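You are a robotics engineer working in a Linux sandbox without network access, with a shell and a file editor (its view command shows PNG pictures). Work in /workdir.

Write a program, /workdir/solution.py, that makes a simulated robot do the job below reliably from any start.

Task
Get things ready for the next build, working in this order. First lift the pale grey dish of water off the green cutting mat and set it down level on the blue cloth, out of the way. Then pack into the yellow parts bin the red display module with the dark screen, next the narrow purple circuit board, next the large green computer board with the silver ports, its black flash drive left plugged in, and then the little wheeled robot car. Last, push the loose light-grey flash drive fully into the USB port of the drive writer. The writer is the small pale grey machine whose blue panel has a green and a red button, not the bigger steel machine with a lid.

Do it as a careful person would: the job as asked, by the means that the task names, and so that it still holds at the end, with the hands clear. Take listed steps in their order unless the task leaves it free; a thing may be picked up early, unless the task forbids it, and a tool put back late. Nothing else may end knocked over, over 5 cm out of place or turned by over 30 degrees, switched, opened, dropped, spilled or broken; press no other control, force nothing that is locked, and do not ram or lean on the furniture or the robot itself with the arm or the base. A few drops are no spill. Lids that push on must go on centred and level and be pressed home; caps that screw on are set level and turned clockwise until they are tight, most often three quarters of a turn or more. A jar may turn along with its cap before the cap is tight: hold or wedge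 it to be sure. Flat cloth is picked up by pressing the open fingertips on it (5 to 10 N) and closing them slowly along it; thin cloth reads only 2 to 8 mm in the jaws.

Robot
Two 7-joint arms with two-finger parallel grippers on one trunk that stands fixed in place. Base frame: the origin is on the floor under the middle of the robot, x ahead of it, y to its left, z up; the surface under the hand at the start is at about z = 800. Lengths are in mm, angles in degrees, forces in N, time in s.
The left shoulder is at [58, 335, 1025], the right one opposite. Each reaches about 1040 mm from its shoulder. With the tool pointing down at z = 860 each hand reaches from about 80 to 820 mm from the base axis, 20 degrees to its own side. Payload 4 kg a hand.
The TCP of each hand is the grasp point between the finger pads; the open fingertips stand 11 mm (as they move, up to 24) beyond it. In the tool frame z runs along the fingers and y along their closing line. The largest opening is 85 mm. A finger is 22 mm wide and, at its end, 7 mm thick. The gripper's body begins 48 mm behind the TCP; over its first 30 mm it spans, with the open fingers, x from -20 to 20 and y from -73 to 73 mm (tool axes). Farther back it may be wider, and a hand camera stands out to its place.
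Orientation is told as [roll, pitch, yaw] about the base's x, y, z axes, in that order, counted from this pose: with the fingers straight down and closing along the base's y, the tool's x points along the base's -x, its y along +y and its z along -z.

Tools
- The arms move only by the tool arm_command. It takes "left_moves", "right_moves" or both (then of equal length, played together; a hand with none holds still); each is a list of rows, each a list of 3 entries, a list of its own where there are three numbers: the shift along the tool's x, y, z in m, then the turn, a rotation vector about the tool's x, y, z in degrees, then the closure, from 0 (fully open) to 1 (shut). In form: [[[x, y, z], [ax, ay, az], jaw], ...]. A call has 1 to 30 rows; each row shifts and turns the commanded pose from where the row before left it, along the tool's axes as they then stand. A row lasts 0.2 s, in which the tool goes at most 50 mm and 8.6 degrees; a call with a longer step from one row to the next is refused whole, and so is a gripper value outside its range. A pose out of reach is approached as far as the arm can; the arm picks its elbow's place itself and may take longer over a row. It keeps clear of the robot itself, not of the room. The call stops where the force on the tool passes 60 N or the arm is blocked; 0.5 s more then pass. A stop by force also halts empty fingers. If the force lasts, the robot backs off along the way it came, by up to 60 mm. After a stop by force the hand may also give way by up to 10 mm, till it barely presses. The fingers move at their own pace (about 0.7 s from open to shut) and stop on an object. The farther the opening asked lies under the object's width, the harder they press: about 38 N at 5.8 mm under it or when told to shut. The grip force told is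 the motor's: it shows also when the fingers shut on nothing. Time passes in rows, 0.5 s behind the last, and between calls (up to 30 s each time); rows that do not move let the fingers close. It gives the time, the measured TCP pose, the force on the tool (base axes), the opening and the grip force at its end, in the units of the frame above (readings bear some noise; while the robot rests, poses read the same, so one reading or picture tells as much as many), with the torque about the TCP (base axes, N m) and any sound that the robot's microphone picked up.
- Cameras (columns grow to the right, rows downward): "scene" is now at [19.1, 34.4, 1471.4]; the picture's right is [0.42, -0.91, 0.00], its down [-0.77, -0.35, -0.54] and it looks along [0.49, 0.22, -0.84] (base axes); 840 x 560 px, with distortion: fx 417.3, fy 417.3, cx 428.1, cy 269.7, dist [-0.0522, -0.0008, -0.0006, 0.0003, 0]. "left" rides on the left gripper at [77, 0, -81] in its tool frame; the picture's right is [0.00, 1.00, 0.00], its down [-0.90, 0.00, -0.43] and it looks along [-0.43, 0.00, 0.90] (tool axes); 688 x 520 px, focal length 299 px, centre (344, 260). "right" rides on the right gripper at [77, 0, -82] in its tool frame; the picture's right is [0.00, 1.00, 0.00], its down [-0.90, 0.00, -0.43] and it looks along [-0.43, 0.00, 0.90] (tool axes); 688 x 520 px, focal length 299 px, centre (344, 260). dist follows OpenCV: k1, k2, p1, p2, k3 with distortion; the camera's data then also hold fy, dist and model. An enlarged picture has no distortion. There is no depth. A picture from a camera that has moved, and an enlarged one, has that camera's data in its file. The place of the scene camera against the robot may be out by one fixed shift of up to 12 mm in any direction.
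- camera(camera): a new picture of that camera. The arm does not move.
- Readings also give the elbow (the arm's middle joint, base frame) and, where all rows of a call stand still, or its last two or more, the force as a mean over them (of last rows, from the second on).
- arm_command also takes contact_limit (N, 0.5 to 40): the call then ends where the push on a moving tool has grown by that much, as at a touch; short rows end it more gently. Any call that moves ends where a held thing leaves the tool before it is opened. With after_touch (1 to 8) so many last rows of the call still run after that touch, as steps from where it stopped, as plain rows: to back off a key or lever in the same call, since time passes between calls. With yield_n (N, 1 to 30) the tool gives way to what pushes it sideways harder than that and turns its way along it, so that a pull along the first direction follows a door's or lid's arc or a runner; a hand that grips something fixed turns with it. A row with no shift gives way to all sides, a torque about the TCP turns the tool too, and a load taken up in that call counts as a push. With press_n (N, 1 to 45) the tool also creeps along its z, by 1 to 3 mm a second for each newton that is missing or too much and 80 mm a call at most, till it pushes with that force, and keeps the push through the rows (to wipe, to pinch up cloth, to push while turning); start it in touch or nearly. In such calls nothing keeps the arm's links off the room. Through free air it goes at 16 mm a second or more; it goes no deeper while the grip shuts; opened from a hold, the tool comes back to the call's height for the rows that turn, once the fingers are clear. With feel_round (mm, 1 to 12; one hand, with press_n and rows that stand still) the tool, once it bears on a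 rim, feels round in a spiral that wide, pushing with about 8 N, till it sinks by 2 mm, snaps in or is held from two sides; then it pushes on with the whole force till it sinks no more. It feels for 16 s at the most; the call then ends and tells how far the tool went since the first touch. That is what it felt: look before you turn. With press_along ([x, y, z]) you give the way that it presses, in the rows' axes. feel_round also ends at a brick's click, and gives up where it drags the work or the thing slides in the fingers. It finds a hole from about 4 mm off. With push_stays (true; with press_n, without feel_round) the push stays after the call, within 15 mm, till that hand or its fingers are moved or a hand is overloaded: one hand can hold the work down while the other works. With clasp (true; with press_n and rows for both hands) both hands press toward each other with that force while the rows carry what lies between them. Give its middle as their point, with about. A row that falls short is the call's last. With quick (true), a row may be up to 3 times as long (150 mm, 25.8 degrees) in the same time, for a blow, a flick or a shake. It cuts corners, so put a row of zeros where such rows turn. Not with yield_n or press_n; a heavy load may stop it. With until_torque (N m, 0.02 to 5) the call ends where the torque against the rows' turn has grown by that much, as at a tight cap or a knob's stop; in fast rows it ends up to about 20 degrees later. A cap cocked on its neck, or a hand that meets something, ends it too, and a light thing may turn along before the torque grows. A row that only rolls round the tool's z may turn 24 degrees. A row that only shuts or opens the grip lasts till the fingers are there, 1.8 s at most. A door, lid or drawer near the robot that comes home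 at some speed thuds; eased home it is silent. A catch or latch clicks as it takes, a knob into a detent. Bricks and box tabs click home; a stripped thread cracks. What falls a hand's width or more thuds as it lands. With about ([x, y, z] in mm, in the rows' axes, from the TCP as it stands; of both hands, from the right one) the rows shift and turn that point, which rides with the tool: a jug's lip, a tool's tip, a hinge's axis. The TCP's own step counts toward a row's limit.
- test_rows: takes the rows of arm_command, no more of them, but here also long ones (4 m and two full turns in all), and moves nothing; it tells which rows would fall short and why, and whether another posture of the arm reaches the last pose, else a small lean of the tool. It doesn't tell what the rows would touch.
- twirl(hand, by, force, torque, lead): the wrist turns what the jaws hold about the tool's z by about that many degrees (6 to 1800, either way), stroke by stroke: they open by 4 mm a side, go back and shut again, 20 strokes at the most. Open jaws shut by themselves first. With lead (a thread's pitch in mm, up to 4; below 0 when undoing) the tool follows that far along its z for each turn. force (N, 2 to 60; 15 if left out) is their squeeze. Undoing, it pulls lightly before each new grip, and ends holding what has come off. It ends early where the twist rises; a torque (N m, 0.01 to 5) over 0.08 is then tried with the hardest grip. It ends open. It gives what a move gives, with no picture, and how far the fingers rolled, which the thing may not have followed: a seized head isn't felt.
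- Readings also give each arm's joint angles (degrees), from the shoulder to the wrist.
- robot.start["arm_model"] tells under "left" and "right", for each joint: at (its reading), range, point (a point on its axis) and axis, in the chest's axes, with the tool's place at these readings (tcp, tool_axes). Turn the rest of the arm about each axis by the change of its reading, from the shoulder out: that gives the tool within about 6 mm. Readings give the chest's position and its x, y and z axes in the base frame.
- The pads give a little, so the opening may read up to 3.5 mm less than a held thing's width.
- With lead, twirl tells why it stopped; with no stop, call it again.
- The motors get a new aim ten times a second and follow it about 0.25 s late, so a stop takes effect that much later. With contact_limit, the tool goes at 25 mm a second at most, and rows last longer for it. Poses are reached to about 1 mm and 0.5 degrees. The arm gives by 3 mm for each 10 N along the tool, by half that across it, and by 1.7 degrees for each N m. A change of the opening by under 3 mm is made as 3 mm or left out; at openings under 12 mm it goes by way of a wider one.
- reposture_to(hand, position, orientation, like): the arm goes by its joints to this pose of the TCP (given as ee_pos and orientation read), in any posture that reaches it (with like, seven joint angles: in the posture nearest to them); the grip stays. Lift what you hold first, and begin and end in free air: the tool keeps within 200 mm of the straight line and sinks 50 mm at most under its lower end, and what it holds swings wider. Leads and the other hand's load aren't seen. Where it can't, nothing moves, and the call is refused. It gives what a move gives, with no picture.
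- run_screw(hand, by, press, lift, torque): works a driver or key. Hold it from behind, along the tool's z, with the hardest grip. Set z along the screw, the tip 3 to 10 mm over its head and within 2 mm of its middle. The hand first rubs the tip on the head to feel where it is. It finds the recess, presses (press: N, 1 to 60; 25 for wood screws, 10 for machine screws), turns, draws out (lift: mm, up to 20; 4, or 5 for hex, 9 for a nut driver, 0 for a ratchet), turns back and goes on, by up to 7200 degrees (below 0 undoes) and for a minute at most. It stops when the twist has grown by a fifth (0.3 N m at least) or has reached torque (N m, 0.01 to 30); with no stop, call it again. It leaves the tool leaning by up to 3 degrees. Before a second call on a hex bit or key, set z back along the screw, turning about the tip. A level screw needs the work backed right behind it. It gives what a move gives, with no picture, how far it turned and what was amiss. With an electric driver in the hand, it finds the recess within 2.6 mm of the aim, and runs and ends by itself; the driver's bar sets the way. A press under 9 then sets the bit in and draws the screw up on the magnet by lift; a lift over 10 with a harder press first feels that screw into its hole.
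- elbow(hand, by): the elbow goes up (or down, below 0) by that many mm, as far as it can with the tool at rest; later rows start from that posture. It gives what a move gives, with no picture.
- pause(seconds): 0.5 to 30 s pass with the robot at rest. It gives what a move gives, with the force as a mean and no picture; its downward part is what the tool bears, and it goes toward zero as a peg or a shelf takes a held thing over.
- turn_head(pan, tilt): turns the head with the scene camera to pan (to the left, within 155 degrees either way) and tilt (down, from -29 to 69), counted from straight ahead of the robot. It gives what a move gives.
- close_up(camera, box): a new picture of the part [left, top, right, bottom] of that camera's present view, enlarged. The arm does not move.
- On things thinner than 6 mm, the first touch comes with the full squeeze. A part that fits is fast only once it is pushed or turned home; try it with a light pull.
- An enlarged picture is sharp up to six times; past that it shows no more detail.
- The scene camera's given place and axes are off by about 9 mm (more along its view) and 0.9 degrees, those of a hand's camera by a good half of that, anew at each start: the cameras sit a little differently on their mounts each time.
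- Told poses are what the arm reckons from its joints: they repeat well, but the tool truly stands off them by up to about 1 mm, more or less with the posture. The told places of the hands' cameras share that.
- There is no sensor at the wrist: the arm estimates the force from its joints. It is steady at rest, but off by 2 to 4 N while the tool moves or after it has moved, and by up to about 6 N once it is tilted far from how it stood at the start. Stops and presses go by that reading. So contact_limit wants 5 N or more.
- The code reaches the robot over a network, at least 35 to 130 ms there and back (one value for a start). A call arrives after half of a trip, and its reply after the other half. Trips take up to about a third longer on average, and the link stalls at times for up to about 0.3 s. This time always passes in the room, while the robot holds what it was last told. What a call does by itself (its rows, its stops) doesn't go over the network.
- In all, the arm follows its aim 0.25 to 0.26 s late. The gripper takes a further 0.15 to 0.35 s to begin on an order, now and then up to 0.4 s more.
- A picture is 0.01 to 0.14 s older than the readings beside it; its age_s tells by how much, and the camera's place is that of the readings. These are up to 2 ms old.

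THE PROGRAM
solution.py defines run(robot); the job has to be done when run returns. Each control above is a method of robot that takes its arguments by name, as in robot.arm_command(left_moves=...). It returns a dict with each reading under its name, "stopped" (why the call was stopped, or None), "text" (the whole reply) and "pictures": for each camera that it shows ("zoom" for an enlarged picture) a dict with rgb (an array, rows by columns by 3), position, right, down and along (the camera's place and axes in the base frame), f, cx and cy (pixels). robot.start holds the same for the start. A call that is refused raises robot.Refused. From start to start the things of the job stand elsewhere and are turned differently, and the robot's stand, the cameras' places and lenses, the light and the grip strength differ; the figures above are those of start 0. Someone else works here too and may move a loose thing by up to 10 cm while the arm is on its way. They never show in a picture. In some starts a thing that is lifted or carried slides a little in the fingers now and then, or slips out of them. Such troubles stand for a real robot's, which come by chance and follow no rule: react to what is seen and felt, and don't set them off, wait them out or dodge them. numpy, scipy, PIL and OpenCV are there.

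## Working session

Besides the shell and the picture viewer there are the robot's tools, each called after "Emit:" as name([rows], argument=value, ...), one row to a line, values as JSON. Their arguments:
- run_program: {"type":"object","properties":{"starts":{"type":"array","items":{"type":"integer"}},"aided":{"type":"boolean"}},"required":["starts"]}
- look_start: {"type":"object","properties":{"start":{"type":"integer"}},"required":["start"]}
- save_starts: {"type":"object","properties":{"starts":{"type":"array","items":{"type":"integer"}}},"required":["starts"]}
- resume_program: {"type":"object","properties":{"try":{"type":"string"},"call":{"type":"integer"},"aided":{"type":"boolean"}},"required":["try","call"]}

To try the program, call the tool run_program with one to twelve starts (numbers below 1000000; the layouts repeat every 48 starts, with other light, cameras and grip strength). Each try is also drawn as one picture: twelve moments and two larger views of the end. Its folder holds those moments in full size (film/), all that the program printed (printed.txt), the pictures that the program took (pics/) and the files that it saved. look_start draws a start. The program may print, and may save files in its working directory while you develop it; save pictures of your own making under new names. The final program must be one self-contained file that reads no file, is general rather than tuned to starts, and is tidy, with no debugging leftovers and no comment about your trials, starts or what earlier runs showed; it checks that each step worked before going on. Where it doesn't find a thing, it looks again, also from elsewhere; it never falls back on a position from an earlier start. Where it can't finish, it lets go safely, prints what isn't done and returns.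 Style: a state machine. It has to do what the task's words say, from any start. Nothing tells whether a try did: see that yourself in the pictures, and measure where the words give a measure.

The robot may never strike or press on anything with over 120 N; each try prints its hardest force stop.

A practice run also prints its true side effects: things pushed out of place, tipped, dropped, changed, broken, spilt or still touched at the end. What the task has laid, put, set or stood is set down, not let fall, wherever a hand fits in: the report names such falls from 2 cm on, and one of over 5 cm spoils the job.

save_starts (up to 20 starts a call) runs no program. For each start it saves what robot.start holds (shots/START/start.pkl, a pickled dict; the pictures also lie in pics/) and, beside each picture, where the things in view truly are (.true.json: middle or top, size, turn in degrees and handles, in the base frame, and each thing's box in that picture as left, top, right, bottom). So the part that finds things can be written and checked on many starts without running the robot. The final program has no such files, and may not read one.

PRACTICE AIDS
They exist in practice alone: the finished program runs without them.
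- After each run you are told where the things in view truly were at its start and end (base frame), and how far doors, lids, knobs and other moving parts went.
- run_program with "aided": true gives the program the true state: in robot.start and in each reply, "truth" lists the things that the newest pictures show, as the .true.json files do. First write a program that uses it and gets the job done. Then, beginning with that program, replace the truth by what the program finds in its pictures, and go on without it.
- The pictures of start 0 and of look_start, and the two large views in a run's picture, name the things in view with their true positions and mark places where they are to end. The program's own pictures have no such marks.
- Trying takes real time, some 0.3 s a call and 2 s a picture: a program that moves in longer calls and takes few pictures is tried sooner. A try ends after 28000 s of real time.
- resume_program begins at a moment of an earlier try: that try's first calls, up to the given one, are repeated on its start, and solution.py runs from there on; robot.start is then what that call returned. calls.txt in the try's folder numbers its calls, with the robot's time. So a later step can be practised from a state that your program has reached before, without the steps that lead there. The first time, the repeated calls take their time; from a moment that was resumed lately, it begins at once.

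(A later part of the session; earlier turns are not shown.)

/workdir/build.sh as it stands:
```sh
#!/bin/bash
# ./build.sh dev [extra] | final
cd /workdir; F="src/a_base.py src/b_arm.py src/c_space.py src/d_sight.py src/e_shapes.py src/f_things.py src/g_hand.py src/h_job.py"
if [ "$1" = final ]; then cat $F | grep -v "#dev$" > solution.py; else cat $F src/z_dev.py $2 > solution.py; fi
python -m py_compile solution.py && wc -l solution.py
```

```bash
cd /workdir; diff -r src_025 src | grep -v "^Only"; sed -n 266,540p src/h_job.py
```

```text
diff -r src_025/a_base.py src/a_base.py
10a11
> from scipy.spatial.distance import cdist
177,181c178,180
<     unlike = np.sqrt(np.maximum((codes ** 2).sum(1)[:, None] + (other_codes ** 2).sum(1) - 2 * codes @ other_codes.T, 0))
<     unlike[np.linalg.norm(places[:, None] + shift - other_places, axis=2) > radius] = 1e4
<     best = np.argsort(unlike, axis=1)[:, :2]
<     nearest, second = np.take_along_axis(unlike, best, axis=1).T
<     return other_places[best[:, 0]], nearest < np.minimum(0.72 * second, 300)
---
>     near = (cdist(places + shift, other_places) < radius).view(np.uint8)
>     unlike, best = cv2.batchDistance(codes, other_codes, cv2.CV_32F, normType=cv2.NORM_L2, K=2, mask=near)
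>     return other_places[best[:, 0]], unlike[:, 0] < np.minimum(0.72 * unlike[:, 1], 300)
199c198
<         common = shifts[np.argmax((np.linalg.norm(shifts[:, None] - shifts, axis=2) < 10).sum(axis=1))]
---
>         common = shifts[np.argmax((cdist(shifts, shifts) < 10).sum(axis=1))]
diff -r src_025/e_shapes.py src/e_shapes.py
62a63,71
> CHASSIS_SIDE = [(63.6, 33.5), (53.8, 33.5), (53.8, 62), (8.9, 62), (8.9, 50), (-60.5, 50), (-65.5, 40)]
> 
> CAR_BACK = Shape([Face(None, None, 23.7, None, corners=CHASSIS_SIDE + [(x, -y) for x, y in CHASSIS_SIDE[::-1]]),
>                   *(Face((-34.2, -22.7), ys, 23.7, (145, 143, 133)) for ys in ((-48, -20.5), (20.5, 48))),
>                   *(Face((-46.5, -8.5), ys, 22, BLACK, edges=False) for ys in ((-62.5, -52.5), (52.5, 62.5))),
>                   *(disc(46.2, y, 4, 23.7, SILVER) for y in (-53, 53)),
>                   Face((-10.2, 51.9), (-25.5, 32.3), 31.7, (44, 66, 78), 2),
>                   disc(43.7, 0, 4.7, 32.5, WHITE)], grain=1.3, slope=-0.082)
> 
diff -r src_025/f_things.py src/f_things.py
134a135,137
>                 Side(CAR_BACK, [((-66, 64), (-50, 50), (14, 24)), ((9, 54), (-62.5, 62.5), (12, 22)),
>                                 ((-46.5, -8.5), (-62.5, 62.5), (0, 38)), ((-10, 52), (-26, 33), (0, 31))],
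>                      top_grips((12, 22), 3.4, 24, 58, 70, tilts=(6, 12)), 12),
diff -r src_025/g_hand.py src/g_hand.py
50a51,56
>     def hides(self, tool, points):
>         """Whether, with the tool at a pose, the fingers or their load hide a good part of these points from the camera."""
>         screens = hand_blocks(self.arm.width, tool)[:8] + self.held.blocks(tool @ inverse(self.grip.pose))
>         eye = apply(tool, self.arm.camera.mount[:3, 3])
>         return np.any([block.crossed(eye, points) for block in screens], axis=0).mean() > 0.2
> 
diff -r src_025/h_job.py src/h_job.py
88c88
<             raise Trouble(f"the {thing.name} is not to be seen", weight=4)
---
>             raise Trouble(f"the {thing.name} is not to be seen", weight=5)
716c716,718
<         perches = [shifted(target, up * UP - back * ahead) for back, up in ((70, 45), (75, 65), (95, 80), (120, 100))]
---
>         steps = sorted(itertools.product((70, 90, 115, 140), (45, 65, 85, 105)), key=sum)
>         perches = [shifted(target, up * UP - back * ahead) for back, up in steps]
>         perches.sort(key=lambda perch: hand.hides(perch, apply(port, PORT.points)))
725c727,729
<         if found.rating < 1:
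---
>         if found.rating > 1:
>             writer.pose = found.pose @ inverse(PORT_ON_WRITER)
>         elif self.troubles == self.troubles_at_grasp:
727d730
<         writer.pose = found.pose @ inverse(PORT_ON_WRITER)
        key = (thing.name, hold.pose.tobytes())
        if key not in self.berths:
            walls = bin_walls(np.eye(4))
            points = np.vstack([thing.points, outline(hand_blocks(hold.opening, hold.pose), 10)])
            self.berths[key] = []
            for (along, roll), yaw in itertools.product(thing.berths, (0, 180)):
                place = pose((0, along, 0), turn((roll, 0, 0)) @ turn((0, 0, yaw)))
                place[2, 3] = FLOOR - apply(place, points)[:, 2].min()
                shifts = np.arange(-36, 37, 2.0)
                rooms = np.min([wall.gaps(apply(place, points) + shifts[:, None, None] * [1, 0, 0]) for wall in walls], axis=0)
                best = np.argmax(np.minimum(rooms, 15).min(axis=1) + 0.1 * np.minimum(rooms, 15).mean(axis=1))
                self.berths[key].append((shifted(place, (shifts[best], 0, 0)), rooms[best].min()))
        return self.berths[key]

    def seats(self, port, hold):
        """The drive fully in the port, either way round."""
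        for yaw in (90, -90) if hold.firm else ():
            place = port @ upright(0, 0, 0, yaw) @ pose((0, 0, 11), turn((0, 90, 0))) @ inverse(DRIVE_AXIS)
            yield Spot(place, gap(self.room.obstacles(), outline(hand_blocks(hold.release, place @ hold.pose), 10)), 30)

    def spots(self, thing, hold):
        goal = thing.goal
        if goal is self.things.cloth:
            return [Spot(upright(goal.pose[0, 3] + ahead, goal.pose[1, 3], BENCH + 3.5, heading(thing.pose) + yaw),
                         5 - abs(yaw) / 150 - ahead / 25, Hand.HOVER) for ahead in (0, 15) for yaw in range(-135, 181, 45)]
        if goal is self.things.bin:
            return [Spot(goal.pose @ place, room, RIM + 14) for place, room in self.stowings(thing, hold)]
        return self.seats(goal.pose @ PORT_ON_WRITER, hold)

    def best_spot(self, hand, hold, spots, joints=None):
        """The best of these spots for a hand with this grip that comes from these joints, after its merit; or None."""
        options = []
        for spot in spots:
            if spot.room > 1 and (ease := self.ease(hand, spot.pose, hold, spot.height)) is not None:
                final = hand.arm.chain.posture(shifted(spot.pose @ hold.pose, spot.height * UP))
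                swing = 0 if joints is None else np.linalg.norm(final - joints) / 180
                options.append((min(spot.room, 5) + ease - swing ** 3, spot))
        return max(options, key=lambda option: option[0], default=None)

    def meeting(self, giver, given, taken):
        """A pose of the drive between the arms at which both hands reach their grips, or None."""
        taker = self.other(giver)
        fingers = np.array([given.pose[:3, 2], taken.pose[:3, 2], given.pose[:3, 0]])
        hazards = self.room.hazards(self.things.drive)
        for height, dip, y, x in itertools.product((980, 1050), (45, 20, 70, 0), (0, 60), (500, 580)):
            ahead = turn((0, dip, 0))[:, 0]
            ways = [ahead - [0, hand.arm.sign, 0] for hand in (giver, taker)] + [ahead]
            axes = Rotation.align_vectors(ways, fingers, [1, 1, 0.01])[0].as_matrix()
            place = pose((x, self.things.mat.pose[1, 3] + y, height), axes)
            if gap(hazards, place[:3, 3]) > 40 and all(hand.pilot.comfort(place @ hold.pose, 20, hold.opening, alone=True) > 0.5
                                                       for hand, hold in ((giver, given), (taker, taken))):
                return place
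        return None

    @staticmethod
    def room_between(given, taken):
        """How near two hands come that hold the drive in these grips."""
        return min(gap(hand_blocks(given.width, given.pose), outline(hand_blocks(width, taken.pose), 6))
                   for width in (taken.width, taken.opening))

    def onward_grip(self, giver, given, relays=1):
        """The grip in which the other hand best takes over the drive, after its merit; None where there is none."""
        taker, drive, options = self.other(giver), self.things.drive, []
        for taken in TAIL_GRIPS + PLUG_END_GRIPS * relays:
            if self.room_between(given, taken) > 1.5:
                if taken.firm:
                    found = self.best_spot(taker, taken, self.spots(drive, taken))
                else:
                    found = self.onward_grip(taker, taken, 0)
                if found:
                    options.append((found[0] - 1.5 - 0.05 * len(options), taken))
        options.sort(key=lambda option: -option[0])
        return next((option for option in options if self.meeting(giver, given, option[1]) is not None), None)

    def outlook(self, hand, thing, place, hold):
        """The merit of the best way to the goal with the thing taken from this place in this grip."""
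        joints = hand.arm.chain.posture(shifted(place @ hold.pose, Hand.HOVER * UP))
        found = self.best_spot(hand, hold, self.spots(thing, hold), joints)
        if found is None and thing is self.things.drive:
            found = self.onward_grip(hand, hold)
        return found[0] if found else NOWHERE

    def picks(self, thing, place):
        """The hands and grips that can lift the thing from a pose, the best first; those that lead nowhere come last."""
        options = []
        for hand, hold in itertools.product(self.hands, [hold for hold in thing.grips if points_down(place @ hold.pose)]):
            room, ground = self.finger_room(thing, place, hold), self.ground_room(thing, place, hold)
            if room > -1 and ground > -3 and (ease := self.ease(hand, place, hold, Hand.HOVER)) is not None:
                merit = 2 * min(room, 4) + ease - 4 * (ground < 1.2) + self.outlook(hand, thing, place, hold)
                options.append((merit, hand, hold))
        return sorted(options, key=lambda option: -option[0])

    def pulls(self, thing):
        """Shifts along the bench after which the thing could be picked; the short ones, toward the open, first."""
        place, walls, hazards = levelled(thing.stance) @ thing.rest, self.walls, self.room.hazards(thing)
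        points, middle, open_bench = apply(place, thing.points), place[:3, 3], apply(self.things.mat.pose, (-200, 0, 0))
        shifts = [length * turn((0, 0, way))[:, 0] for length in (30, 55, 80, 110) for way in range(0, 360, 30)]
        for shift in sorted(shifts, key=lambda shift: np.linalg.norm(shift) + 0.3 * np.linalg.norm(middle + shift - open_bench)):
            if (gap(walls, points + np.linspace(0, shift, 6)[:, None]) > min(gap(walls, points), 3) - 1
                    and gap(hazards, middle + shift) > min(gap(hazards, middle), 0) - 20
                    and self.picks(thing, shifted(place, shift))):
                yield shift

    def touch(self, thing, shift):
        """A hand and its pose with the shut fingertips on top of the thing, or behind the slick drive, to move it by the shift."""
        walls, tops, own = self.walls, thing.tops, []
        if thing is self.things.drive:
            middle, own = tops.mean(axis=0), thing.blocks(thing.settled)
            point = middle + (((tops - middle) @ unit(shift)).min() - 10) * unit(shift)
            point[2] = tops[:, 2].min()
        else:
            point = max((apply(thing.settled, (thing.press_at + x, y, 4)) for x in (0, -4, 4) for y in (0, -5, 5)),
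                        key=lambda point: min(gap(walls, point), 16))
            point[2] = tops[np.linalg.norm((tops - point)[:, :2], axis=1) < 12, 2].max(initial=point[2])
        body, tips = outline(hand_blocks(0), 15), outline(hand_blocks(0)[:2], 40)
        for lean, toward, roll in itertools.product((12, 25, 40, 52), range(0, 360, 30), (180, 0, 90, 270)):
            axes = tool_axes(toward + roll, lean, toward)
            heights = tips @ axes[2]
            tool = pose(point - axes @ tips[heights < heights.min() + 0.5].mean(axis=0), axes)
            if (gap(walls, apply(tool, body) + np.linspace(0, shift, 4)[:, None]) > (1.5 if lean < 40 else -2)
                    and gap(own, apply(tool, body) + np.linspace(0, 30 * UP, 6)[:, None]) > 2):
                for hand in sorted(self.hands, key=lambda hand: -hand.arm.sign * point[1]):
                    if all(hand.pilot.comfort(shifted(tool, way + Hand.HOVER * UP), 2, 1, alone=True) > 0.3 for way in (0, shift)):
                        return hand, tool
        return None


# ---------------------------------------------------------------- the job

class Job:
    """The state machine: each state does one step, checks it, and names the next state."""

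    MOST_TROUBLES, MOST_STEPS = 10, 70

    def __init__(self, robot):
        self.link = Link(robot)
        self.things = things = make_things()
        self.room = Room(things)
        self.hands = [Hand(self.link, side, self.room) for side in ("left", "right")]
        self.errands = [things.dish, things.display, things.purple, things.green, things.car, things.drive]
        self.scout = Scout(self.link, things, self.hands)
        self.planner = Planner(things, self.room, self.hands, self.errands)
        self.hand = self.hold = None
        self.surveyed, self.fallen_in = False, 0
        self.begin_errand()

    def begin_errand(self):
        self.troubles = self.troubles_at_grasp = self.steps = 0
        self.prepared = self.snapped = False
        self.forget()

    def forget(self):
        """Give the places that were found wanting another chance."""
        self.mirages, self.fumbles, self.scout.decoys = [], [], []
        for hand in self.hands:
            hand.pilot.dead_ends = []

    @property
    def thing(self):
        return self.errands[0]

    def run(self):
        state = self.survey
        while state:
            self.steps += 1
            if self.troubles > self.MOST_TROUBLES or self.steps > self.MOST_STEPS:
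                state = self.give_up
            try:
                state = state()
            except (Trouble, ValueError, cv2.error) as trouble:
                print(f"{state.__name__}: {trouble}")
                self.troubles += getattr(trouble, "weight", 1)
                state = None if state == self.give_up else self.recover

    # ------------------------------------------------------------ getting to know the bench

    def survey(self):
        things, head = self.things, self.scout.head
        for hand in self.hands:
            hand.pilot.park()
        self.link.call("turn_head", pan=(0, 8, -8)[self.troubles % 3], tilt=55)
        view = head.picture()
        for thing, turns in ((things.mat, 90), (things.bin, 180)):
            found = thing.shape.find(view, upright(560, 0, BENCH, 0), (380, 450), turns, play=(99, 99, 15, 1, 1, 99))
            if found.rating < 0.5:
                raise Trouble(f"the {thing.name} is not to be seen")
            thing.pose = upright(*found.pose[:2, 3], BENCH, heading(found.pose))
        return self.calibrate

    def calibrate(self):
        mat, head = self.things.mat, self.scout.head
        frame = upright(*apply(mat.pose, (-74, 0, 5)), 0)
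        overview = head.close_up(patch(frame[:3, 3], 190))
        for hand in self.hands:
            hand.arm.camera.correction, head.correction = calibrate(hand.tour(frame[:3, 3]), overview, frame)
            hand.pilot.park()
        mat.pose = levelled(mat.shape.find(head.picture(), mat.pose, 40, turns=6, play=SLIDING).pose)
        return self.take_stock

    def take_stock(self):
        """Find every thing; the search for each begins in the part of the bench where such a thing is kept."""
        things = self.things
        self.scout.require(things.bin)
        for thing, hint in ((things.cloth, (-280, 280)), (things.writer, (250, -70)), (things.dish, (-50, 110)),
                            (things.car, (0, 110)), (things.display, (0, -30)), (things.purple, (0, -30)),
                            (things.green, (0, -30)), (things.drive, (50, -260))):
            self.scout.require(thing, apply(things.mat.pose, (*hint, 0)))
        self.surveyed = True
        return self.prepare

    # ------------------------------------------------------------ moving one thing

    def prepare(self):
        """With the hands out of the way, measure the errand's goal and note how everything looks."""
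        for hand in self.hands:
            hand.pilot.park()
        self.scout.mark_goal(self.thing.goal)
        self.scout.remember()
        self.prepared = True
        return self.plan

    def employ(self, hand, width):
        self.hand = hand
        self.planner.other(hand).pilot.park()
        if hand.pilot.winding > 70:
            hand.pilot.unwind()
        hand.arm.set_width(width)

    def plan(self):
        """Choose hand and grip, if possible not at a place where the fingers have failed before."""
        place = self.thing.settled
        options = self.planner.picks(self.thing, place)
        if not options or len(self.fumbles) > 2:
            return self.drag
        _, hand, self.hold = min(options, key=lambda option: sum(
            distance(place @ option[2].pose, fumble) < 8 for fumble in self.fumbles))
        self.employ(hand, self.hold.opening)
        return self.approach

    def drag(self):
        """Slide a thing that the fingers cannot get round into the open, with the shut fingertips."""
        thing, planner, fumbled = self.thing, self.planner, len(self.fumbles) > 2
        self.forget()
        if thing.press_at is None or not self.scout.inspect(thing, thing.pose[:3, 3], 30):
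            raise Trouble(f"no hand can get at the {thing.name}")
        if not fumbled and planner.picks(thing, thing.settled):
            return self.plan
        ways = ((shift, *found) for shift in planner.pulls(thing) if (found := planner.touch(thing, shift)))
        shift, hand, tool = next(ways, (None, None, None))
        if hand is None:
            raise Trouble(f"the {thing.name} cannot be slid into the open", weight=3)
        self.employ(hand, 0)
        hand.pilot.go(shifted(tool, Hand.HOVER * UP))
        hand.arm.line(shifted(tool, 30 * UP), step=10)
        if hand.creep(shifted(tool, -10 * UP), slow=20) > 2:
            if thing is self.things.drive:
                hand.retreat(2 * UP)
                hand.arm.line(shifted(hand.arm.pose, shift + 10 * unit(shift)), step=4, contact_limit=10)
            else:
                hand.arm.line(shifted(hand.arm.pose, shift), step=4, press_n=8, press_along=(-hand.arm.pose[2, :3]).tolist())
        hand.retreat(Hand.HOVER * UP)
        raise Trouble(f"the {thing.name} had to be slid into the open")

    def approach(self):
        """Hover over the thing and measure it from there, until the hand stands right above the grip."""
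        thing, hand, planner = self.thing, self.hand, self.planner
        hand.pilot.go(shifted(thing.settled @ self.hold.pose, Hand.HOVER * UP))
        view = hand.look(thing.surroundings(thing.pose, 30))
        if not self.scout.pinpoint(thing, view):
            if any(distance(thing.pose, mirage) < 15 for mirage in self.mirages):
                self.scout.decoys += thing.blocks(thing.pose)
            self.mirages.append(thing.pose)
            raise Trouble(f"the {thing.name} is no longer where it was")
        place, planned = thing.settled, self.hold.pose
        for other in planner.neighbours(thing, place):
```

```bash
cd /workdir; ls runs | tail -5; head -c 5000 runs/026_start118/log.txt; echo; cat runs/026_start118/printed.txt | head -20; sed -n 1,60p src/f_things.py
```

```text
025_start122
025_start123
025_start124
026_start118
027_start122
== prepare robot car call 0 real 1483
   find#1 BIN call 1 r 1.43 282.5 -138.2 799.9 0.0 0.0 -61.8 | rel -27.5 -12.2 -0.1 0.0 0.0 -61.8 2.1s
   find#2 BIN call 2 r 1.40 282.5 -138.2 799.9 0.0 0.0 -61.9 | rel -0.1 -0.0 -0.1 -0.0 0.0 -0.1 1.0s
3 t412 arm r 4  P 271.1 -540.2 1090.3 O 0.1 0.2 -180.0 F -0.5 2.0 -1.0 w 85.1 Q  
4 t415 arm r 12  P 258.2 -159.9 1101.3 O -0.4 25.0 -138.5 F -2.3 -0.8 -1.0 w 85.1 Q 10 -27 -13 119 -16 64 23 
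   find#3 BIN call 5 r 1.29 287.1 -137.9 799.2 0.0 -0.0 -61.7 | rel 1.9 4.2 -0.7 0.0 -0.0 0.2 0.5s
   find#4 BIN call 5 r 2.14 309.3 -125.9 799.6 -0.0 -0.0 118.3 | rel -1.8 -29.4 -0.3 -0.0 0.0 0.2 0.5s
6 t420 arm r 12  P 272.1 -540.3 1091.0 O 0.1 -0.2 -179.7 F 0.5 -0.4 -0.8 w 85.1 Q -8 -3 35 101 2 82 43 
   find#5 CAR call 9 r 1.67 663.7 180.8 804.0 -0.0 0.0 -89.1 | rel -0.3 0.8 -0.0 -0.0 0.0 -89.1 2.1s
   find#6 CAR call 10 r 1.45 663.7 180.7 804.0 -0.0 0.0 -89.3 | rel 0.1 0.0 -0.0 -0.0 -0.0 -0.2 1.2s
   find#7 CAR_BACK call 10 r 0.73 592.3 173.9 804.0 -0.0 0.0 -85.1 | rel -71.7 -6.1 0.0 -0.0 0.0 -85.1 2.6s
   find#8 CAR_BACK call 11 r 0.67 593.0 173.7 804.0 -0.0 0.0 -84.4 | rel 0.3 0.6 0.0 -0.0 -0.0 0.7 1.2s
== plan robot car call 11 real 1617
== drag robot car call 11 real 1617
12 t429 arm l 4  P 269.5 539.6 1089.7 O 0.0 0.1 179.9 F 0.3 0.0 0.3 w 85.1 Q  
13 t433 arm l 15  P 632.9 189.5 1052.2 O -0.3 24.9 166.6 F -0.2 0.9 -0.2 w 85.1 Q 17 22 4 84 -2 50 1 
   find#9 CAR call 14 r 1.97 663.9 180.0 800.2 0.6 -0.1 -89.6 | rel 0.2 -0.7 -2.8 0.6 -0.1 -89.6 1.5s
   find#10 CAR_BACK call 14 r 0.80 686.5 195.5 803.4 -1.2 2.8 90.3 | rel 22.8 14.8 0.4 -1.2 2.8 90.3 1.9s
15 t440 arm l 15  P 271.1 542.2 1088.2 O 0.2 0.2 179.8 F 0.5 1.6 -1.7 w 85.1 Q -17 -3 28 101 1 81 44 
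16 t443 arm l 4  P 271.4 542.1 1088.2 O 0.2 0.2 179.7 F 0.5 1.6 -1.7 w 0.0 Q  
17 t447 arm l 17  P 669.3 168.2 914.0 O -0.1 12.0 179.9 F 0.8 1.4 0.6 w 0.0 Q 20 42 7 72 -2 56 -14 
18 t448 arm l 6  P 669.6 168.1 874.9 O -0.1 12.0 179.9 F 0.2 0.3 -0.8 w 0.0 Q 20 44 7 75 -2 50 -14 
19 t451 arm l 20 {'contact_limit': 6} P 669.4 168.3 854.6 O -0.1 12.0 180.0 F 0.9 -0.5 1.9 w 0.0 Q 21 45 8 76 -4 47 -13 STOP  row 8 (left hand): the force on the tool changed by as much as w
20 t453 arm l 10 {'press_n': 8, 'press_along': [-0.20791169081775934, 0.001707188753596084, 0.9781461109301921]} P 643.1 167.4 850.1 O 0.0 12.7 -180.0 F 6.1 1.0 6.8 w 0.0 Q 22 42 9 83 -3 42 -14 
21 t456 arm l 9  P 640.4 167.8 913.8 O 0.0 12.1 -180.0 F 0.1 -0.3 -0.7 w 0.0 Q 22 38 9 79 -3 52 -14 
!! TROUBLE the robot car had to be slid into the open
== recover robot car call 21 real 1766
22 t459 arm l 16  P 269.1 538.8 1090.3 O 0.2 0.0 179.9 F -0.3 0.7 0.7 w 0.0 Q -16 -3 28 101 1 82 44 
   find#11 BIN call 23 r 1.41 282.7 -138.4 799.9 0.0 0.0 -61.7 | rel -26.6 -12.5 -0.1 0.0 0.0 -61.7 2.3s
   find#12 BIN call 24 r 1.39 282.3 -138.1 799.9 0.0 0.0 -62.0 | rel -0.4 -0.2 -0.1 -0.0 0.0 -0.2 1.1s
25 t464 arm r 4  P 272.1 -540.1 1091.0 O 0.1 -0.1 -179.7 F -0.7 -0.7 0.3 w 85.1 Q  
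26 t467 arm r 12  P 259.0 -159.9 1100.7 O 0.2 24.8 -138.1 F -0.7 0.5 -1.3 w 85.1 Q 11 -27 -13 119 -15 63 22 
   find#13 BIN call 27 r 1.28 286.8 -137.8 799.3 0.0 -0.0 -61.7 | rel 1.9 4.1 -0.6 0.0 -0.0 0.3 0.6s
   find#14 BIN call 27 r 2.17 308.9 -125.9 799.5 -0.0 -0.0 118.3 | rel -1.7 -29.3 -0.4 -0.0 -0.0 0.3 0.6s
28 t472 arm r 12  P 269.5 -540.4 1088.9 O 0.0 0.0 179.9 F 0.0 -0.2 -0.8 w 85.1 Q -7 -4 36 101 2 82 43 
== seek robot car call 29 real 1861
   changes [] hint [664. 180.]
   find#15 CAR call 31 r 1.63 663.6 180.8 804.0 -0.0 0.0 -89.2 | rel -0.3 0.8 -0.0 -0.0 0.0 -89.2 2.1s
   find#16 CAR call 32 r 1.43 663.5 180.7 804.0 -0.0 0.0 -89.3 | rel 0.1 -0.1 -0.0 -0.0 -0.0 -0.1 0.9s
   find#17 CAR_BACK call 32 r 0.73 592.2 173.7 804.0 -0.0 0.0 -84.9 | rel -71.8 -6.3 -0.0 -0.0 0.0 -84.9 2.0s
   find#18 CAR_BACK call 33 r 0.68 592.5 173.6 804.0 -0.0 0.0 -84.8 | rel 0.1 0.3 -0.0 -0.0 0.0 0.1 1.0s
== plan robot car call 33 real 1901
== drag robot car call 33 real 1901
34 t481 arm l 4  P 269.3 539.7 1090.4 O 0.2 -0.1 179.9 F 0.0 1.2 -0.7 w 85.1 Q  
35 t484 arm l 15  P 632.9 190.3 1052.0 O 0.0 24.8 166.6 F -0.6 1.3 0.9 w 85.1 Q 15 22 2 84 -1 50 1 
   find#19 CAR call 36 r 1.93 663.6 179.9 801.0 0.7 0.0 -89.4 | rel 0.1 -0.8 -2.0 0.7 0.0 -89.4 1.5s
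   find#20 CAR_BACK call 36 r 0.75 664.2 180.6 801.5 4.2 0.8 -89.4 | rel 0.7 -0.1 -1.5 4.2 0.8 -89.4 1.8s
37 t491 arm l 15  P 270.4 540.9 1089.8 O -0.2 0.1 180.0 F -0.4 -0.3 -2.0 w 85.1 Q -18 -3 26 101 1 81 44 
38 t494 arm l 4  P 270.7 540.8 1089.7 O -0.2 0.1 179.9 F -0.3 -0.3 -2.0 w 0.0 Q  
39 t498 arm l 17  P 669.6 166.8 916.3 O 0.0 11.9 -179.8 F -1.2 -1.0 -1.9 w 0.0 Q 21 42 8 71 -3 56 -14 
40 t500 arm l 7  P 668.8 167.8 876.2 O 0.0 11.9 179.7 F 1.1 0.5 0.3 w 0.0 Q 21 44 8 75 -3 50 -13 
41 t502 arm l 21 {'contact_limit': 6} P 669.5 167.4 854.5 O 0.0 12.1 -180.0 F -0.8 -0.1 1.1 w 0.0 Q 21 45 8 76 -3 47 -14 STOP  row 10 (left hand): the force on the tool changed by as much as 
42 t505 arm l 10 {'press_n': 8, 'press_along': [-0.20961856290382178, -0.0, 0.977783
drag: the robot car had to be slid into the open
drag: the robot car had to be slid into the open
drag: the robot car had to be slid into the open
drag: the robot car had to be slid into the open
drag: the robot car had to be slid into the open
drag: the robot car had to be slid into the open
drag: the robot car had to be slid into the open
drag: the robot car had to be slid into the open
drag: the robot car had to be slid into the open
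drag: the robot car had to be slid into the open
drag: the robot car had to be slid into the open
not done: the robot car is not at the parts bin


# ---------------------------------------------------------------- the things and the room

FLOOR, RIM = 4.0, 125.0
PORT_ON_WRITER = pose((-35.6, -30.4, 43))
DRIVE_AXIS = pose((0, 0, 3.5))
DRIVE_RESTS = [pose((0, 0, height), turn((roll, 0, 0))) @ inverse(DRIVE_AXIS)
               for roll, height in ((0, 3.5), (90, 8.5), (180, 3.5), (270, 8.5))]

# A grip is firm when it bears the push of plugging in.
Grip = collections.namedtuple("Grip", "pose width opening release firm", defaults=[False])
# One way up that a thing may lie: its look, its bulk, its grips, and the x at which a fingertip may press on it.
Side = collections.namedtuple("Side", "shape solids grips press_at", defaults=[(), (), 0])
Spot = collections.namedtuple("Spot", "pose room height")


def grip(x, y, lowest, width, opening, yaw, tilt=0, rest=np.eye(4)):
    """A hold from above on a thing that lies as `rest` says; tilt raises the camera's side of the hand."""
    axes = turn((0, 0, yaw)) @ turn((0, tilt, 0)) @ FINGERS_DOWN
    tip = np.array([x, y, lowest + 11 * abs(np.sin(np.radians(tilt)))])
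    return Grip(inverse(rest) @ pose(tip - fingertip(width) * axes[:, 2], axes), width, opening, opening)


def drive_grip(x, lean, roll):
    """A hold of the drive in mid air; lean is the angle between the fingers and the way the plug points."""
    width = 7 if roll % 180 else 17
    axes = turn((roll, 0, 0)) @ turn((0, lean - 90, 0)) @ FINGERS_DOWN
    tool = DRIVE_AXIS @ pose((x, 0, 0) - (fingertip(width) - 6) * axes[:, 2], axes)
    return Grip(tool, width, width + 16, width + 8, firm=x < 0)


PLUG_END_GRIPS = [drive_grip(13, 90, roll) for roll in (0, 180)]
TAIL_GRIPS = [drive_grip(x, lean, roll) for x, lean in ((-15, 65), (-15, 55), (-15, 72), (-15, 45), (-18, 51), (-15, 30))
              for roll in (0, 180, 90, 270)]


class Thing:
    """Something to be found: the ways up that it may lie, where it goes and its last known pose."""

    def __init__(self, name, *sides, goal=None, berths=(), rests=(np.eye(4),)):
        self.name, self.sides, self.goal, self.berths, self.rests = name, sides, goal, berths, rests
        self.pose, self.lifted = None, False
        self.lies_as(sides[0].shape)

    def lies_as(self, shape):
        self.shape, self.solids, self.grips, self.press_at = next(side for side in self.sides if side.shape is shape)
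        self.points = outline(self.blocks(np.eye(4)), 8) if self.solids else shape.points

    @property
    def looks(self):
        """The shapes and ways of lying to look for; only a thing that was lifted can have turned over."""
        return list(itertools.product([side.shape for side in self.sides[:1 + self.lifted]], self.rests[:2]))

    @property
    def rest(self):
        """The way of lying that is nearest to the pose."""
        return max(self.rests, key=lambda rest: (self.pose @ inverse(rest))[2, 2])

    @property
```

```bash
cd /workdir; sed -n 60,200p src/f_things.py; cat src/g_hand.py
```

```text
    @property
    def stance(self):
        """The frame that the thing lies on, without a tilt that is too slight to be told from none."""
        frame = self.pose @ inverse(self.rest)
        return levelled(frame) if slant(frame) < 4 else frame

    @property
    def settled(self):
        return self.stance @ self.rest

    @property
    def tops(self):
        """Points on the upper side, for judging how near a finger may come."""
        return apply(self.pose, np.vstack([self.shape.points, self.shape.spots]))

    def accept(self, fit, least=1.0):
        """Take a fit's pose for the thing's if it is rated well enough; tells whether it is."""
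        if fit.rating > least:
            self.pose = fit.pose
            self.lies_as(fit.shape)
        return fit.rating > least

    def blocks(self, place):
        return [Block(place, *bounds) for bounds in self.solids]

    def surroundings(self, place, margin=20):
        return apply(place, self.points * (1 + margin / self.shape.radius))


def bin_walls(place):
    """The bin's walls as blocks; the rear one is as thick as its ledge."""
    front = place @ pose((0, -110.5, FLOOR), turn((2.2, 0, 0)))
    walls = [Block(place, (-75, 75), (104, 118), (0, RIM)), Block(front, (-75, 75), (-6, 0), (0, 62))]
    for s in (-1, 1):
        side = place @ pose((s * 68, 0, FLOOR), turn((0, s * 2.2, 0)))
        walls += [Block(side, (0, s * 7), (-118, 118), (0, RIM - FLOOR)),
                  Block(front, (s * 63, s * 75), (-6, 0), (0, RIM - FLOOR))]
    return walls


def top_grips(xs, y, lowest, width, opening, tilts=(14, 22)):
    return [grip(x, y, lowest, width, opening, yaw, tilt) for x in xs for yaw in (0, 180) for tilt in tilts]


def make_things():
    """A berth is (place along the bin, roll of the hand away from the nearer end wall)."""
    cloth = Thing("blue cloth", Side(CLOTH))
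    box = Thing("parts bin", Side(BIN, [((-76, 76), (-118, 118), (0, RIM + 1))]))
    writer = Thing("drive writer", Side(WRITER, [((-65, 65), (-74, 74), (0, 35)), ((-65, 65), (3, 74), (0, 78)),
                                                 ((-46, -25), (-37, -24), (0, 43))]))
    dish = Thing("dish of water",
                 Side(DISH, [((-43, 43), (-62.5, 62.5), (0, 32))],
                      [grip(s * 41.5, 0, 9, 2.5, 24, yaw) for s in (-1, 1) for yaw in (90, -90)], None),
                 goal=cloth)
    display = Thing("display module",
                    Side(DISPLAY, [((-43, 43), (-25, 25), (0, 12.5))], top_grips((0, 12, -12, 24, 26, 28, 30, 32, 34), 1, 2, 50, 56)),
                    Side(DISPLAY_BACK, [((-43, 43), (-25, 25), (0, 7)), ((39, 42), (-18, 18), (0, 13))],
                         top_grips((-12, 0, 12), 0, 0.5, 50, 58)),
                    goal=box, berths=[(57, 18)])
    purple = Thing("purple circuit board",
                   Side(PURPLE_BOARD, [((-33, 27), (-14.2, 14.2), (0, 14.6)), ((27, 33), (-11, 11), (0, 11))],
                        top_grips((-10, 0, 10), 0, 2.5, 28.4, 37), 15),
                   Side(PURPLE_BACK, [((-33, 33), (-14.2, 14.2), (0, 14))], top_grips((-10, 0, 10), 0, 0.5, 28.4, 37)),
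                   goal=box, berths=[(-81, -24)])
    green = Thing("green computer board",
                  Side(GREEN_BOARD, [((-46.2, 40.6), (-28.4, 28.4), (0, 2)), ((-44, 22), (-30, 27.7), (0, 11)),
                                     ((22, 44), (-24.5, 26.6), (0, 18)), ((44, 78), (-8, 10), (9, 18))],
                       top_grips((34,), 1, 4, 51, 62) + top_grips((-13,), -1, 0.5, 57.6, 66), 33),
                  Side(GREEN_BACK, [((-46.2, 44), (-28.4, 30), (0, 19)), ((44, 78), (-10, 8), (2, 13))],
                       top_grips((12, 26), 0, 4, 56.8, 66), 15),
                  goal=box, berths=[(-16, 0)])
    car = Thing("robot car",
                Side(CAR, [((-66, 66), (-50, 50), (8, 14)), ((10, 57), (-62.5, 62.5), (0, 14)),
                           ((-46.5, -8.5), (-62.5, 62.5), (0, 38)), ((-2, 52), (-28, 40), (14, 30))],
                     top_grips((12, 22), 6, 14.5, 68, 78, tilts=(6, 12)), 12),
                Side(CAR_BACK, [((-66, 64), (-50, 50), (14, 24)), ((9, 54), (-62.5, 62.5), (12, 22)),
                                ((-46.5, -8.5), (-62.5, 62.5), (0, 38)), ((-10, 52), (-26, 33), (0, 31))],
                     top_grips((12, 22), 3.4, 24, 58, 70, tilts=(6, 12)), 12),
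                goal=box, berths=[(16, 0), (16, 4), (16, -4)])
    drive = Thing("flash drive",
                  Side(DRIVE, [((-23, 11), (-8.5, 8.5), (0, 7)), ((11, 23), (-6, 6), (1.2, 5.8))],
                       [grip(x, 0, 0.5, width, width + 16, yaw, tilt, rest) for rest, width in zip(DRIVE_RESTS, (17, 7, 17, 7))
                        for x in (13, -11)
                        for yaw, tilt in ((0, 0), (0, -10), (0, -20), (0, -30), (180, 0), (180, 30), (0, 22), (180, -22))]),
                  goal=writer, rests=DRIVE_RESTS)
    return types.SimpleNamespace(mat=Thing("cutting mat", Side(MAT)), cloth=cloth, bin=box, writer=writer, dish=dish,
                                 display=display, purple=purple, green=green, car=car, drive=drive)


class Room:
    """What the arms keep clear of. The bench's fixed furniture is placed by the cutting mat."""

    def __init__(self, things):
        self.things = things
        self.arms = []

    def furniture(self):
        mat = self.things.mat.pose
        if mat is None:
            return [Block(np.eye(4), (100, 1200), (-1200, 1200), (0, BENCH + 150))]
        return [Block(mat, (111, 111), (56, 56), (412, 600), rounding=56),
                Block(mat, (165, 600), (-1000, 1000), (490, 600)),
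                Block(mat, (300, 600), (86, 1000), (0, 500)),
                Block(mat, (175, 600), (-1000, -230), (0, 190)),
                Block(mat, (170, 600), (190, 1000), (0, 190)),
                Block(mat, (-130, 600), (330, 1000), (0, 130)),
                Block(mat, (-40, 600), (-1000, -320), (0, 56))]

    def bystanders(self):
        """The taller things that are not part of the job, and that a finger must not come down on."""
        mat = self.things.mat.pose
        return [Block(mat, (-149, -21), (-339, -261), (0, 40)), Block(mat @ upright(-26, -131, 0, 11), (-21, 21), (-9, 7), (0, 30))]

    def clutter(self, closely):
        """What lies about: one slab over the whole bench or, taken closely, over the cluttered parts of it."""
        slab = Block(np.eye(4), (100, 1200), (-1200, 1200), (0, BENCH + (3 if closely else 45)))
        if not closely:
            return [slab]
        mat, car = self.things.mat.pose, self.things.car
        return [slab, Block(mat, (-150, 600), (265, 1000), (0, 28)), Block(mat, (-125, 600), (-150, 55), (0, 28)),
                Block(mat, (-170, 600), (-1000, -150), (0, 45)), *car.blocks(car.pose)]

    def hazards(self, thing):
        """Where a thing should not come to fall: off the bench's front edge, into the water, or the drive into the bin."""
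        things = self.things
        zones = [Block(things.mat.pose, (-900, -350), (-1000, 1000), (-900, 900))]
        for other, margin in ((things.dish, 30), (things.bin, 40)):
            if other not in (thing, thing.goal):
                zones += [Block(other.pose, xs, ys, (-900, 900), margin) for xs, ys, _ in other.solids]
        return zones

    def obstacles(self, arm=None, closely=False):
        """Furniture, clutter, bin and writer; for an arm, also the other arm."""
        blocks = self.furniture() + self.clutter(closely)
        for thing in (self.things.bin, self.things.writer):
            if thing.pose is not None:
                blocks += thing.blocks(thing.pose)
        return blocks + [block for other in self.arms if arm and other is not arm for block in other.bulk()]


# ---------------------------------------------------------------- looking and handling

def patch(centre, half):
    """Corners of a square patch of the bench, with room for what stands on it."""
    return np.array([(centre[0] + x, centre[1] + y, BENCH + z) for x in (-half, half) for y in (-half, half) for z in (0, 60)])


class Hand:
    """An arm with its pilot, and what it holds."""

    HOVER, LOW = 70.0, 28.0
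    CALIBRATION = [(0, 20, 0, 300, 0, 0), (0, 20, 0, 400, -40, 110), (-80, 20, 0, 260, -20, 0),
                   (-80, 35, -50, 330, 0, 0), (0, 40, 0, 300, 30, -60), (80, 30, 40, 280, 0, 30),
                   (80, 15, 0, 360, -60, 0), (0, 8, 0, 230, -20, 0)]

    def __init__(self, link, side, room):
        self.arm = Arm(link, side)
        self.pilot = Pilot(self.arm, room)
        self.room = room
        room.arms.append(self.arm)
        self.held = self.grip = self.refuge = None

    def tour(self, centre):
        """Pictures of one spot from many sides and distances."""
        arm, views = self.arm, []
        for yaw, lean, toward, span, dx, dy in self.CALIBRATION:
            axes = tool_axes(180 + arm.sign * yaw, lean, arm.sign * toward)
            target = arm.facing(centre + [dx, arm.sign * dy, 0], axes, span)
            if self.pilot.comfort(target):
                self.pilot.go(target)
                views.append(arm.camera.picture())
        if len(views) < 5:
            raise Trouble(f"the {arm.side} hand cannot look round the mat")
        return views

    def blocks(self):
        return hand_blocks(self.arm.width, self.arm.pose)

    def look(self, points):
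        view = self.arm.camera.close_up(points)
        view.screens = self.blocks()[:8]
        return view

    def look_past_load(self, points):
        view = self.look(points)
        view.screens += self.held.blocks(self.load_pose)
        return view

    def hides(self, tool, points):
        """Whether, with the tool at a pose, the fingers or their load hide a good part of these points from the camera."""
        screens = hand_blocks(self.arm.width, tool)[:8] + self.held.blocks(tool @ inverse(self.grip.pose))
        eye = apply(tool, self.arm.camera.mount[:3, 3])
        return np.any([block.crossed(eye, points) for block in screens], axis=0).mean() > 0.2

    def lookout(self, centre, span, lean, aside=0.0, roll=0.0):
        """A tool pose from which the camera faces a point, along the line from the shoulder or turned aside from it."""
        toward = aside + np.degrees(np.arctan2(*(centre - self.arm.chain.shoulder)[1::-1]))
        return self.arm.facing(centre, tool_axes(180 + toward + roll, lean, toward), span)

    def look_from_above(self, points, span):
        """Go where the camera has these points in view, as steeply as reach allows; None where it cannot."""
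        centre = (points.min(axis=0) + points.max(axis=0)) / 2
        for extra, lean in itertools.product((0, 80), (25, 15, 35, 45, 55, 0)):
            target = self.lookout(centre, span + extra, lean)
            if self.pilot.comfort(target, width=85) > 0.2:
                self.arm.set_width(85)
                self.pilot.go(target)
                return self.look(points)
        return None

    def look_at_load(self, holder, beside=np.zeros((0, 3))):
        """Go where the camera sees the other hand's load from the side, and the points beside it; None where it cannot."""
        place, writer = holder.load_pose, self.room.things.writer
        screens = holder.blocks() + [Block(writer.pose, (-65, 65), (4, 74), (0, 77))]
        points = np.vstack([apply(place, holder.held.points), beside])
        centre, options = (points.min(axis=0) + points.max(axis=0)) / 2, []
        for stand in itertools.product((220, 290, 360), range(10, 86, 15), range(-100, 101, 20), (0, 90, 180, 270)):
            target = self.lookout(centre, *stand)
            eye = apply(target, self.arm.camera.mount[:3, 3])
            sight = unit(eye - centre)
            sideways, broadside = abs(sight @ holder.arm.pose[:3, 1]), abs(sight @ place[:3, 2])
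            if sideways > 0.5 and broadside > 0.3 and sight[2] > 0.33 and self.arm.chain.slack(target) > 20:
                seen = 1 - np.any([block.crossed(eye, points) for block in screens], axis=0).mean()
                effort = stand[0] / 900 + angle(pose(axes=tool_axes(180)), target) / 500
                options.append((2 * seen + sideways + min(broadside, 0.5) - effort, target))
        targets = (target for _, target in sorted(options, key=lambda option: -option[0]) if self.pilot.comfort(target, 20) > 0.4)
        if not any(self.pilot.travel(target) for target in itertools.islice(targets, 5)):
            return None
        view = self.look(centre + 1.2 * (points - centre) + 14 * unit(points - centre))
        view.screens += screens
        return view

    # ------------------------------------------------------------ holding

    @property
    def load_pose(self):
        return self.arm.pose @ inverse(self.grip.pose)

    @property
    def loaded(self):
        return self.held is not None and self.arm.width > max(0.5 * self.grip.width, self.grip.width - 8)

    @property
    def pinch(self):
        return self.arm.pose @ pose((0, 0, fingertip(self.arm.width) - 5))

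    def take_hold(self, thing, hold, place=None):
        """Note what the fingers hold; with its measured place, the grip is corrected to suit."""
        self.held, self.grip = thing, hold if place is None else hold._replace(pose=inverse(place) @ self.arm.pose)
        thing.lifted = True
        self.pilot.carry(apply(inverse(self.grip.pose), thing.points[::3]), self.room.hazards(thing),
                         spillable=thing is self.room.things.dish)

    def close_on(self, hold):
        """Shut the fingers; tells whether they found the grip's width between them, and opens them again if not."""
        found = max(-5, -hold.width / 2) < self.arm.set_width(0) - hold.width < 3
        if not found:
            self.arm.set_width(hold.opening)
        return found

    def let_go(self):
        self.held.pose = self.load_pose
        self.arm.set_width(self.grip.release)
        self.held = self.grip = None
        self.pilot.carry()

    def feel_hold(self):
        if not self.loaded:
            raise Trouble(f"the {self.held.name} has left the fingers")

    def check_hold(self):
        """Measure with the hand's own camera how the thing sits in the fingers; it may have swung between the pads."""
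        self.feel_hold()
        thing, expected, pinch = self.held, self.load_pose, self.pinch
        view = self.look(thing.surroundings(expected, 12))
        best = None
        for swing in (0, 12, -12, 25, -25, 40, -40):
            frame = nudged(pinch, (0, 0, 0, 0, swing, 0)) @ inverse(pinch) @ expected
            found = thing.shape.find(view, frame, 12, turns=6, play=(20, 3, 8, 3, 12, 3), pivot=pinch)
            if best is None or found.rating > 1.2 * best.rating:
                best = found
            if best.rating > 1:
                break
        if best.rating < 0.6:
            raise Trouble(f"the {thing.name} is not made out in the fingers")
        self.take_hold(thing, self.grip, best.pose)

    def check_hold_in(self, view):
        """Measure in a view from the side how the thing sits in the fingers; tells whether it was made out."""
        thing, expected, play = self.held, self.load_pose, (20, 0.1, 20, 0.3, 60, 0.3)
        fits = [thing.shape.polish([view], expected, play, self.pinch)]
        if fits[0].rating < 0.8:
            side = np.sign(apply(inverse(self.arm.pose), view.pose[:3, 3])[1])
            frame = square_to(expected[:3, 3], side * self.arm.pose[:3, 1])
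            fits.append(thing.shape.find(view, frame, 22, 60, inverse(frame) @ expected, play, self.pinch))
        between_pads = apply(self.pinch, [(x, 0, z) for x in range(-9, 10, 3) for z in range(-30, 4, 3)])
        fits = [fit for fit in fits if fit.rating > 0.6 and gap(thing.blocks(fit.pose), between_pads) < 0]
        if fits:
            self.take_hold(thing, self.grip, most_likely(fits).pose)
        return bool(fits)

    # ------------------------------------------------------------ short moves

    def creep(self, target, slow=12.0):
        """Move to the target, slowly over the last stretch, or until a touch; tells how many mm are left."""
        arm = self.arm
        length = distance(arm.pose, target)
        near = shifted(target, (arm.pose[:3, 3] - target[:3, 3]) * min(1.0, slow / max(length, 1e-6)))
        arm.follow((blend(arm.pose, near, 5, 1) if length > slow else []) + blend(near, target, 1.5, 1), contact_limit=6)
        return distance(arm.pose, target)

    def retreat(self, offset, step=15):
        """Move straight by an offset, slowly at first."""
        start = self.arm.pose
        near = shifted(start, offset * min(1.0, 12 / np.linalg.norm(offset)))
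        self.arm.follow(blend(start, near, 4, 1) + blend(near, shifted(start, offset), step, 1))

    def put_down(self):
        """Lower the load straight down to a touch, and let go of it."""
        self.creep(shifted(self.arm.pose, (BENCH - self.arm.pose[2, 3]) * UP), slow=60)
        self.let_go()

    def withdraw(self):
        """Rise out of the bin or the clutter, then wait out of the head camera's way."""
        if self.held and not self.loaded:
            self.let_go()
        body, blocks = apply(self.arm.pose, self.pilot.body()), self.room.obstacles(closely=self.pilot.spillable)
        height = next((h for h in range(0, 200, 20) if gap(blocks, body + h * UP) > 5), 0)
        if height:
            self.retreat(height * UP)
        if self.held:
            self.pilot.go(self.refuge, 12, 2)
        else:
            self.pilot.park()
```

```bash
cd /workdir; ./build.sh final; grep -nE "log\(|_pk|#dev|_N\[|open\(|pickle|start ?[0-9]|runs/|TODO|debug" solution.py; python -m pyflakes solution.py 2>&1 | head; sed -n 1,30p solution.py; grep -n "^\s*#" solution.py | grep -v -- "------" ; cp solution.py /workdir/solution_028.py; rm -rf src_028; cp -r src src_028; free -m
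```

```text
2242 solution.py
706:    return 40 * np.log(np.asarray(rgb, np.float32) + 30)
711:    off = np.log(found + 12.0) - np.log(expected + 12.0)
python3.13: No module named pyflakes
import collections
import contextlib
import copy
import functools
import itertools
import types

import cv2
import numpy as np
from scipy.optimize import least_squares
from scipy.spatial.distance import cdist
from scipy.spatial.transform import Rotation

BENCH = 800.0
UP = np.array([0.0, 0.0, 1.0])
FINGERS_DOWN = np.diag([-1.0, 1.0, -1.0])


class Trouble(Exception):
    """A step did not go as planned; the state machine decides what comes next, and bears only so much weight of these."""

    def __init__(self, message, weight=1):
        super().__init__(message)
        self.weight = weight


# ---------------------------------------------------------------- poses (4 x 4 matrices)

def pose(position=(0, 0, 0), axes=np.eye(3)):
    result = np.eye(4)
658:# How far a fit may shift a thing along x, y, z and turn it about them.
1021:# A grip is firm when it bears the push of plugging in.
1023:# One way up that a thing may lie: its look, its bulk, its grips, and the x at which a fingertip may press on it.
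1417:    # Roll, pitch and height above the bench at which a fallen thing is tried.
               total        used        free      shared  buff/cache   available
Mem:            3984         352        3488          13         390        3631
Swap:              0           0           0
```

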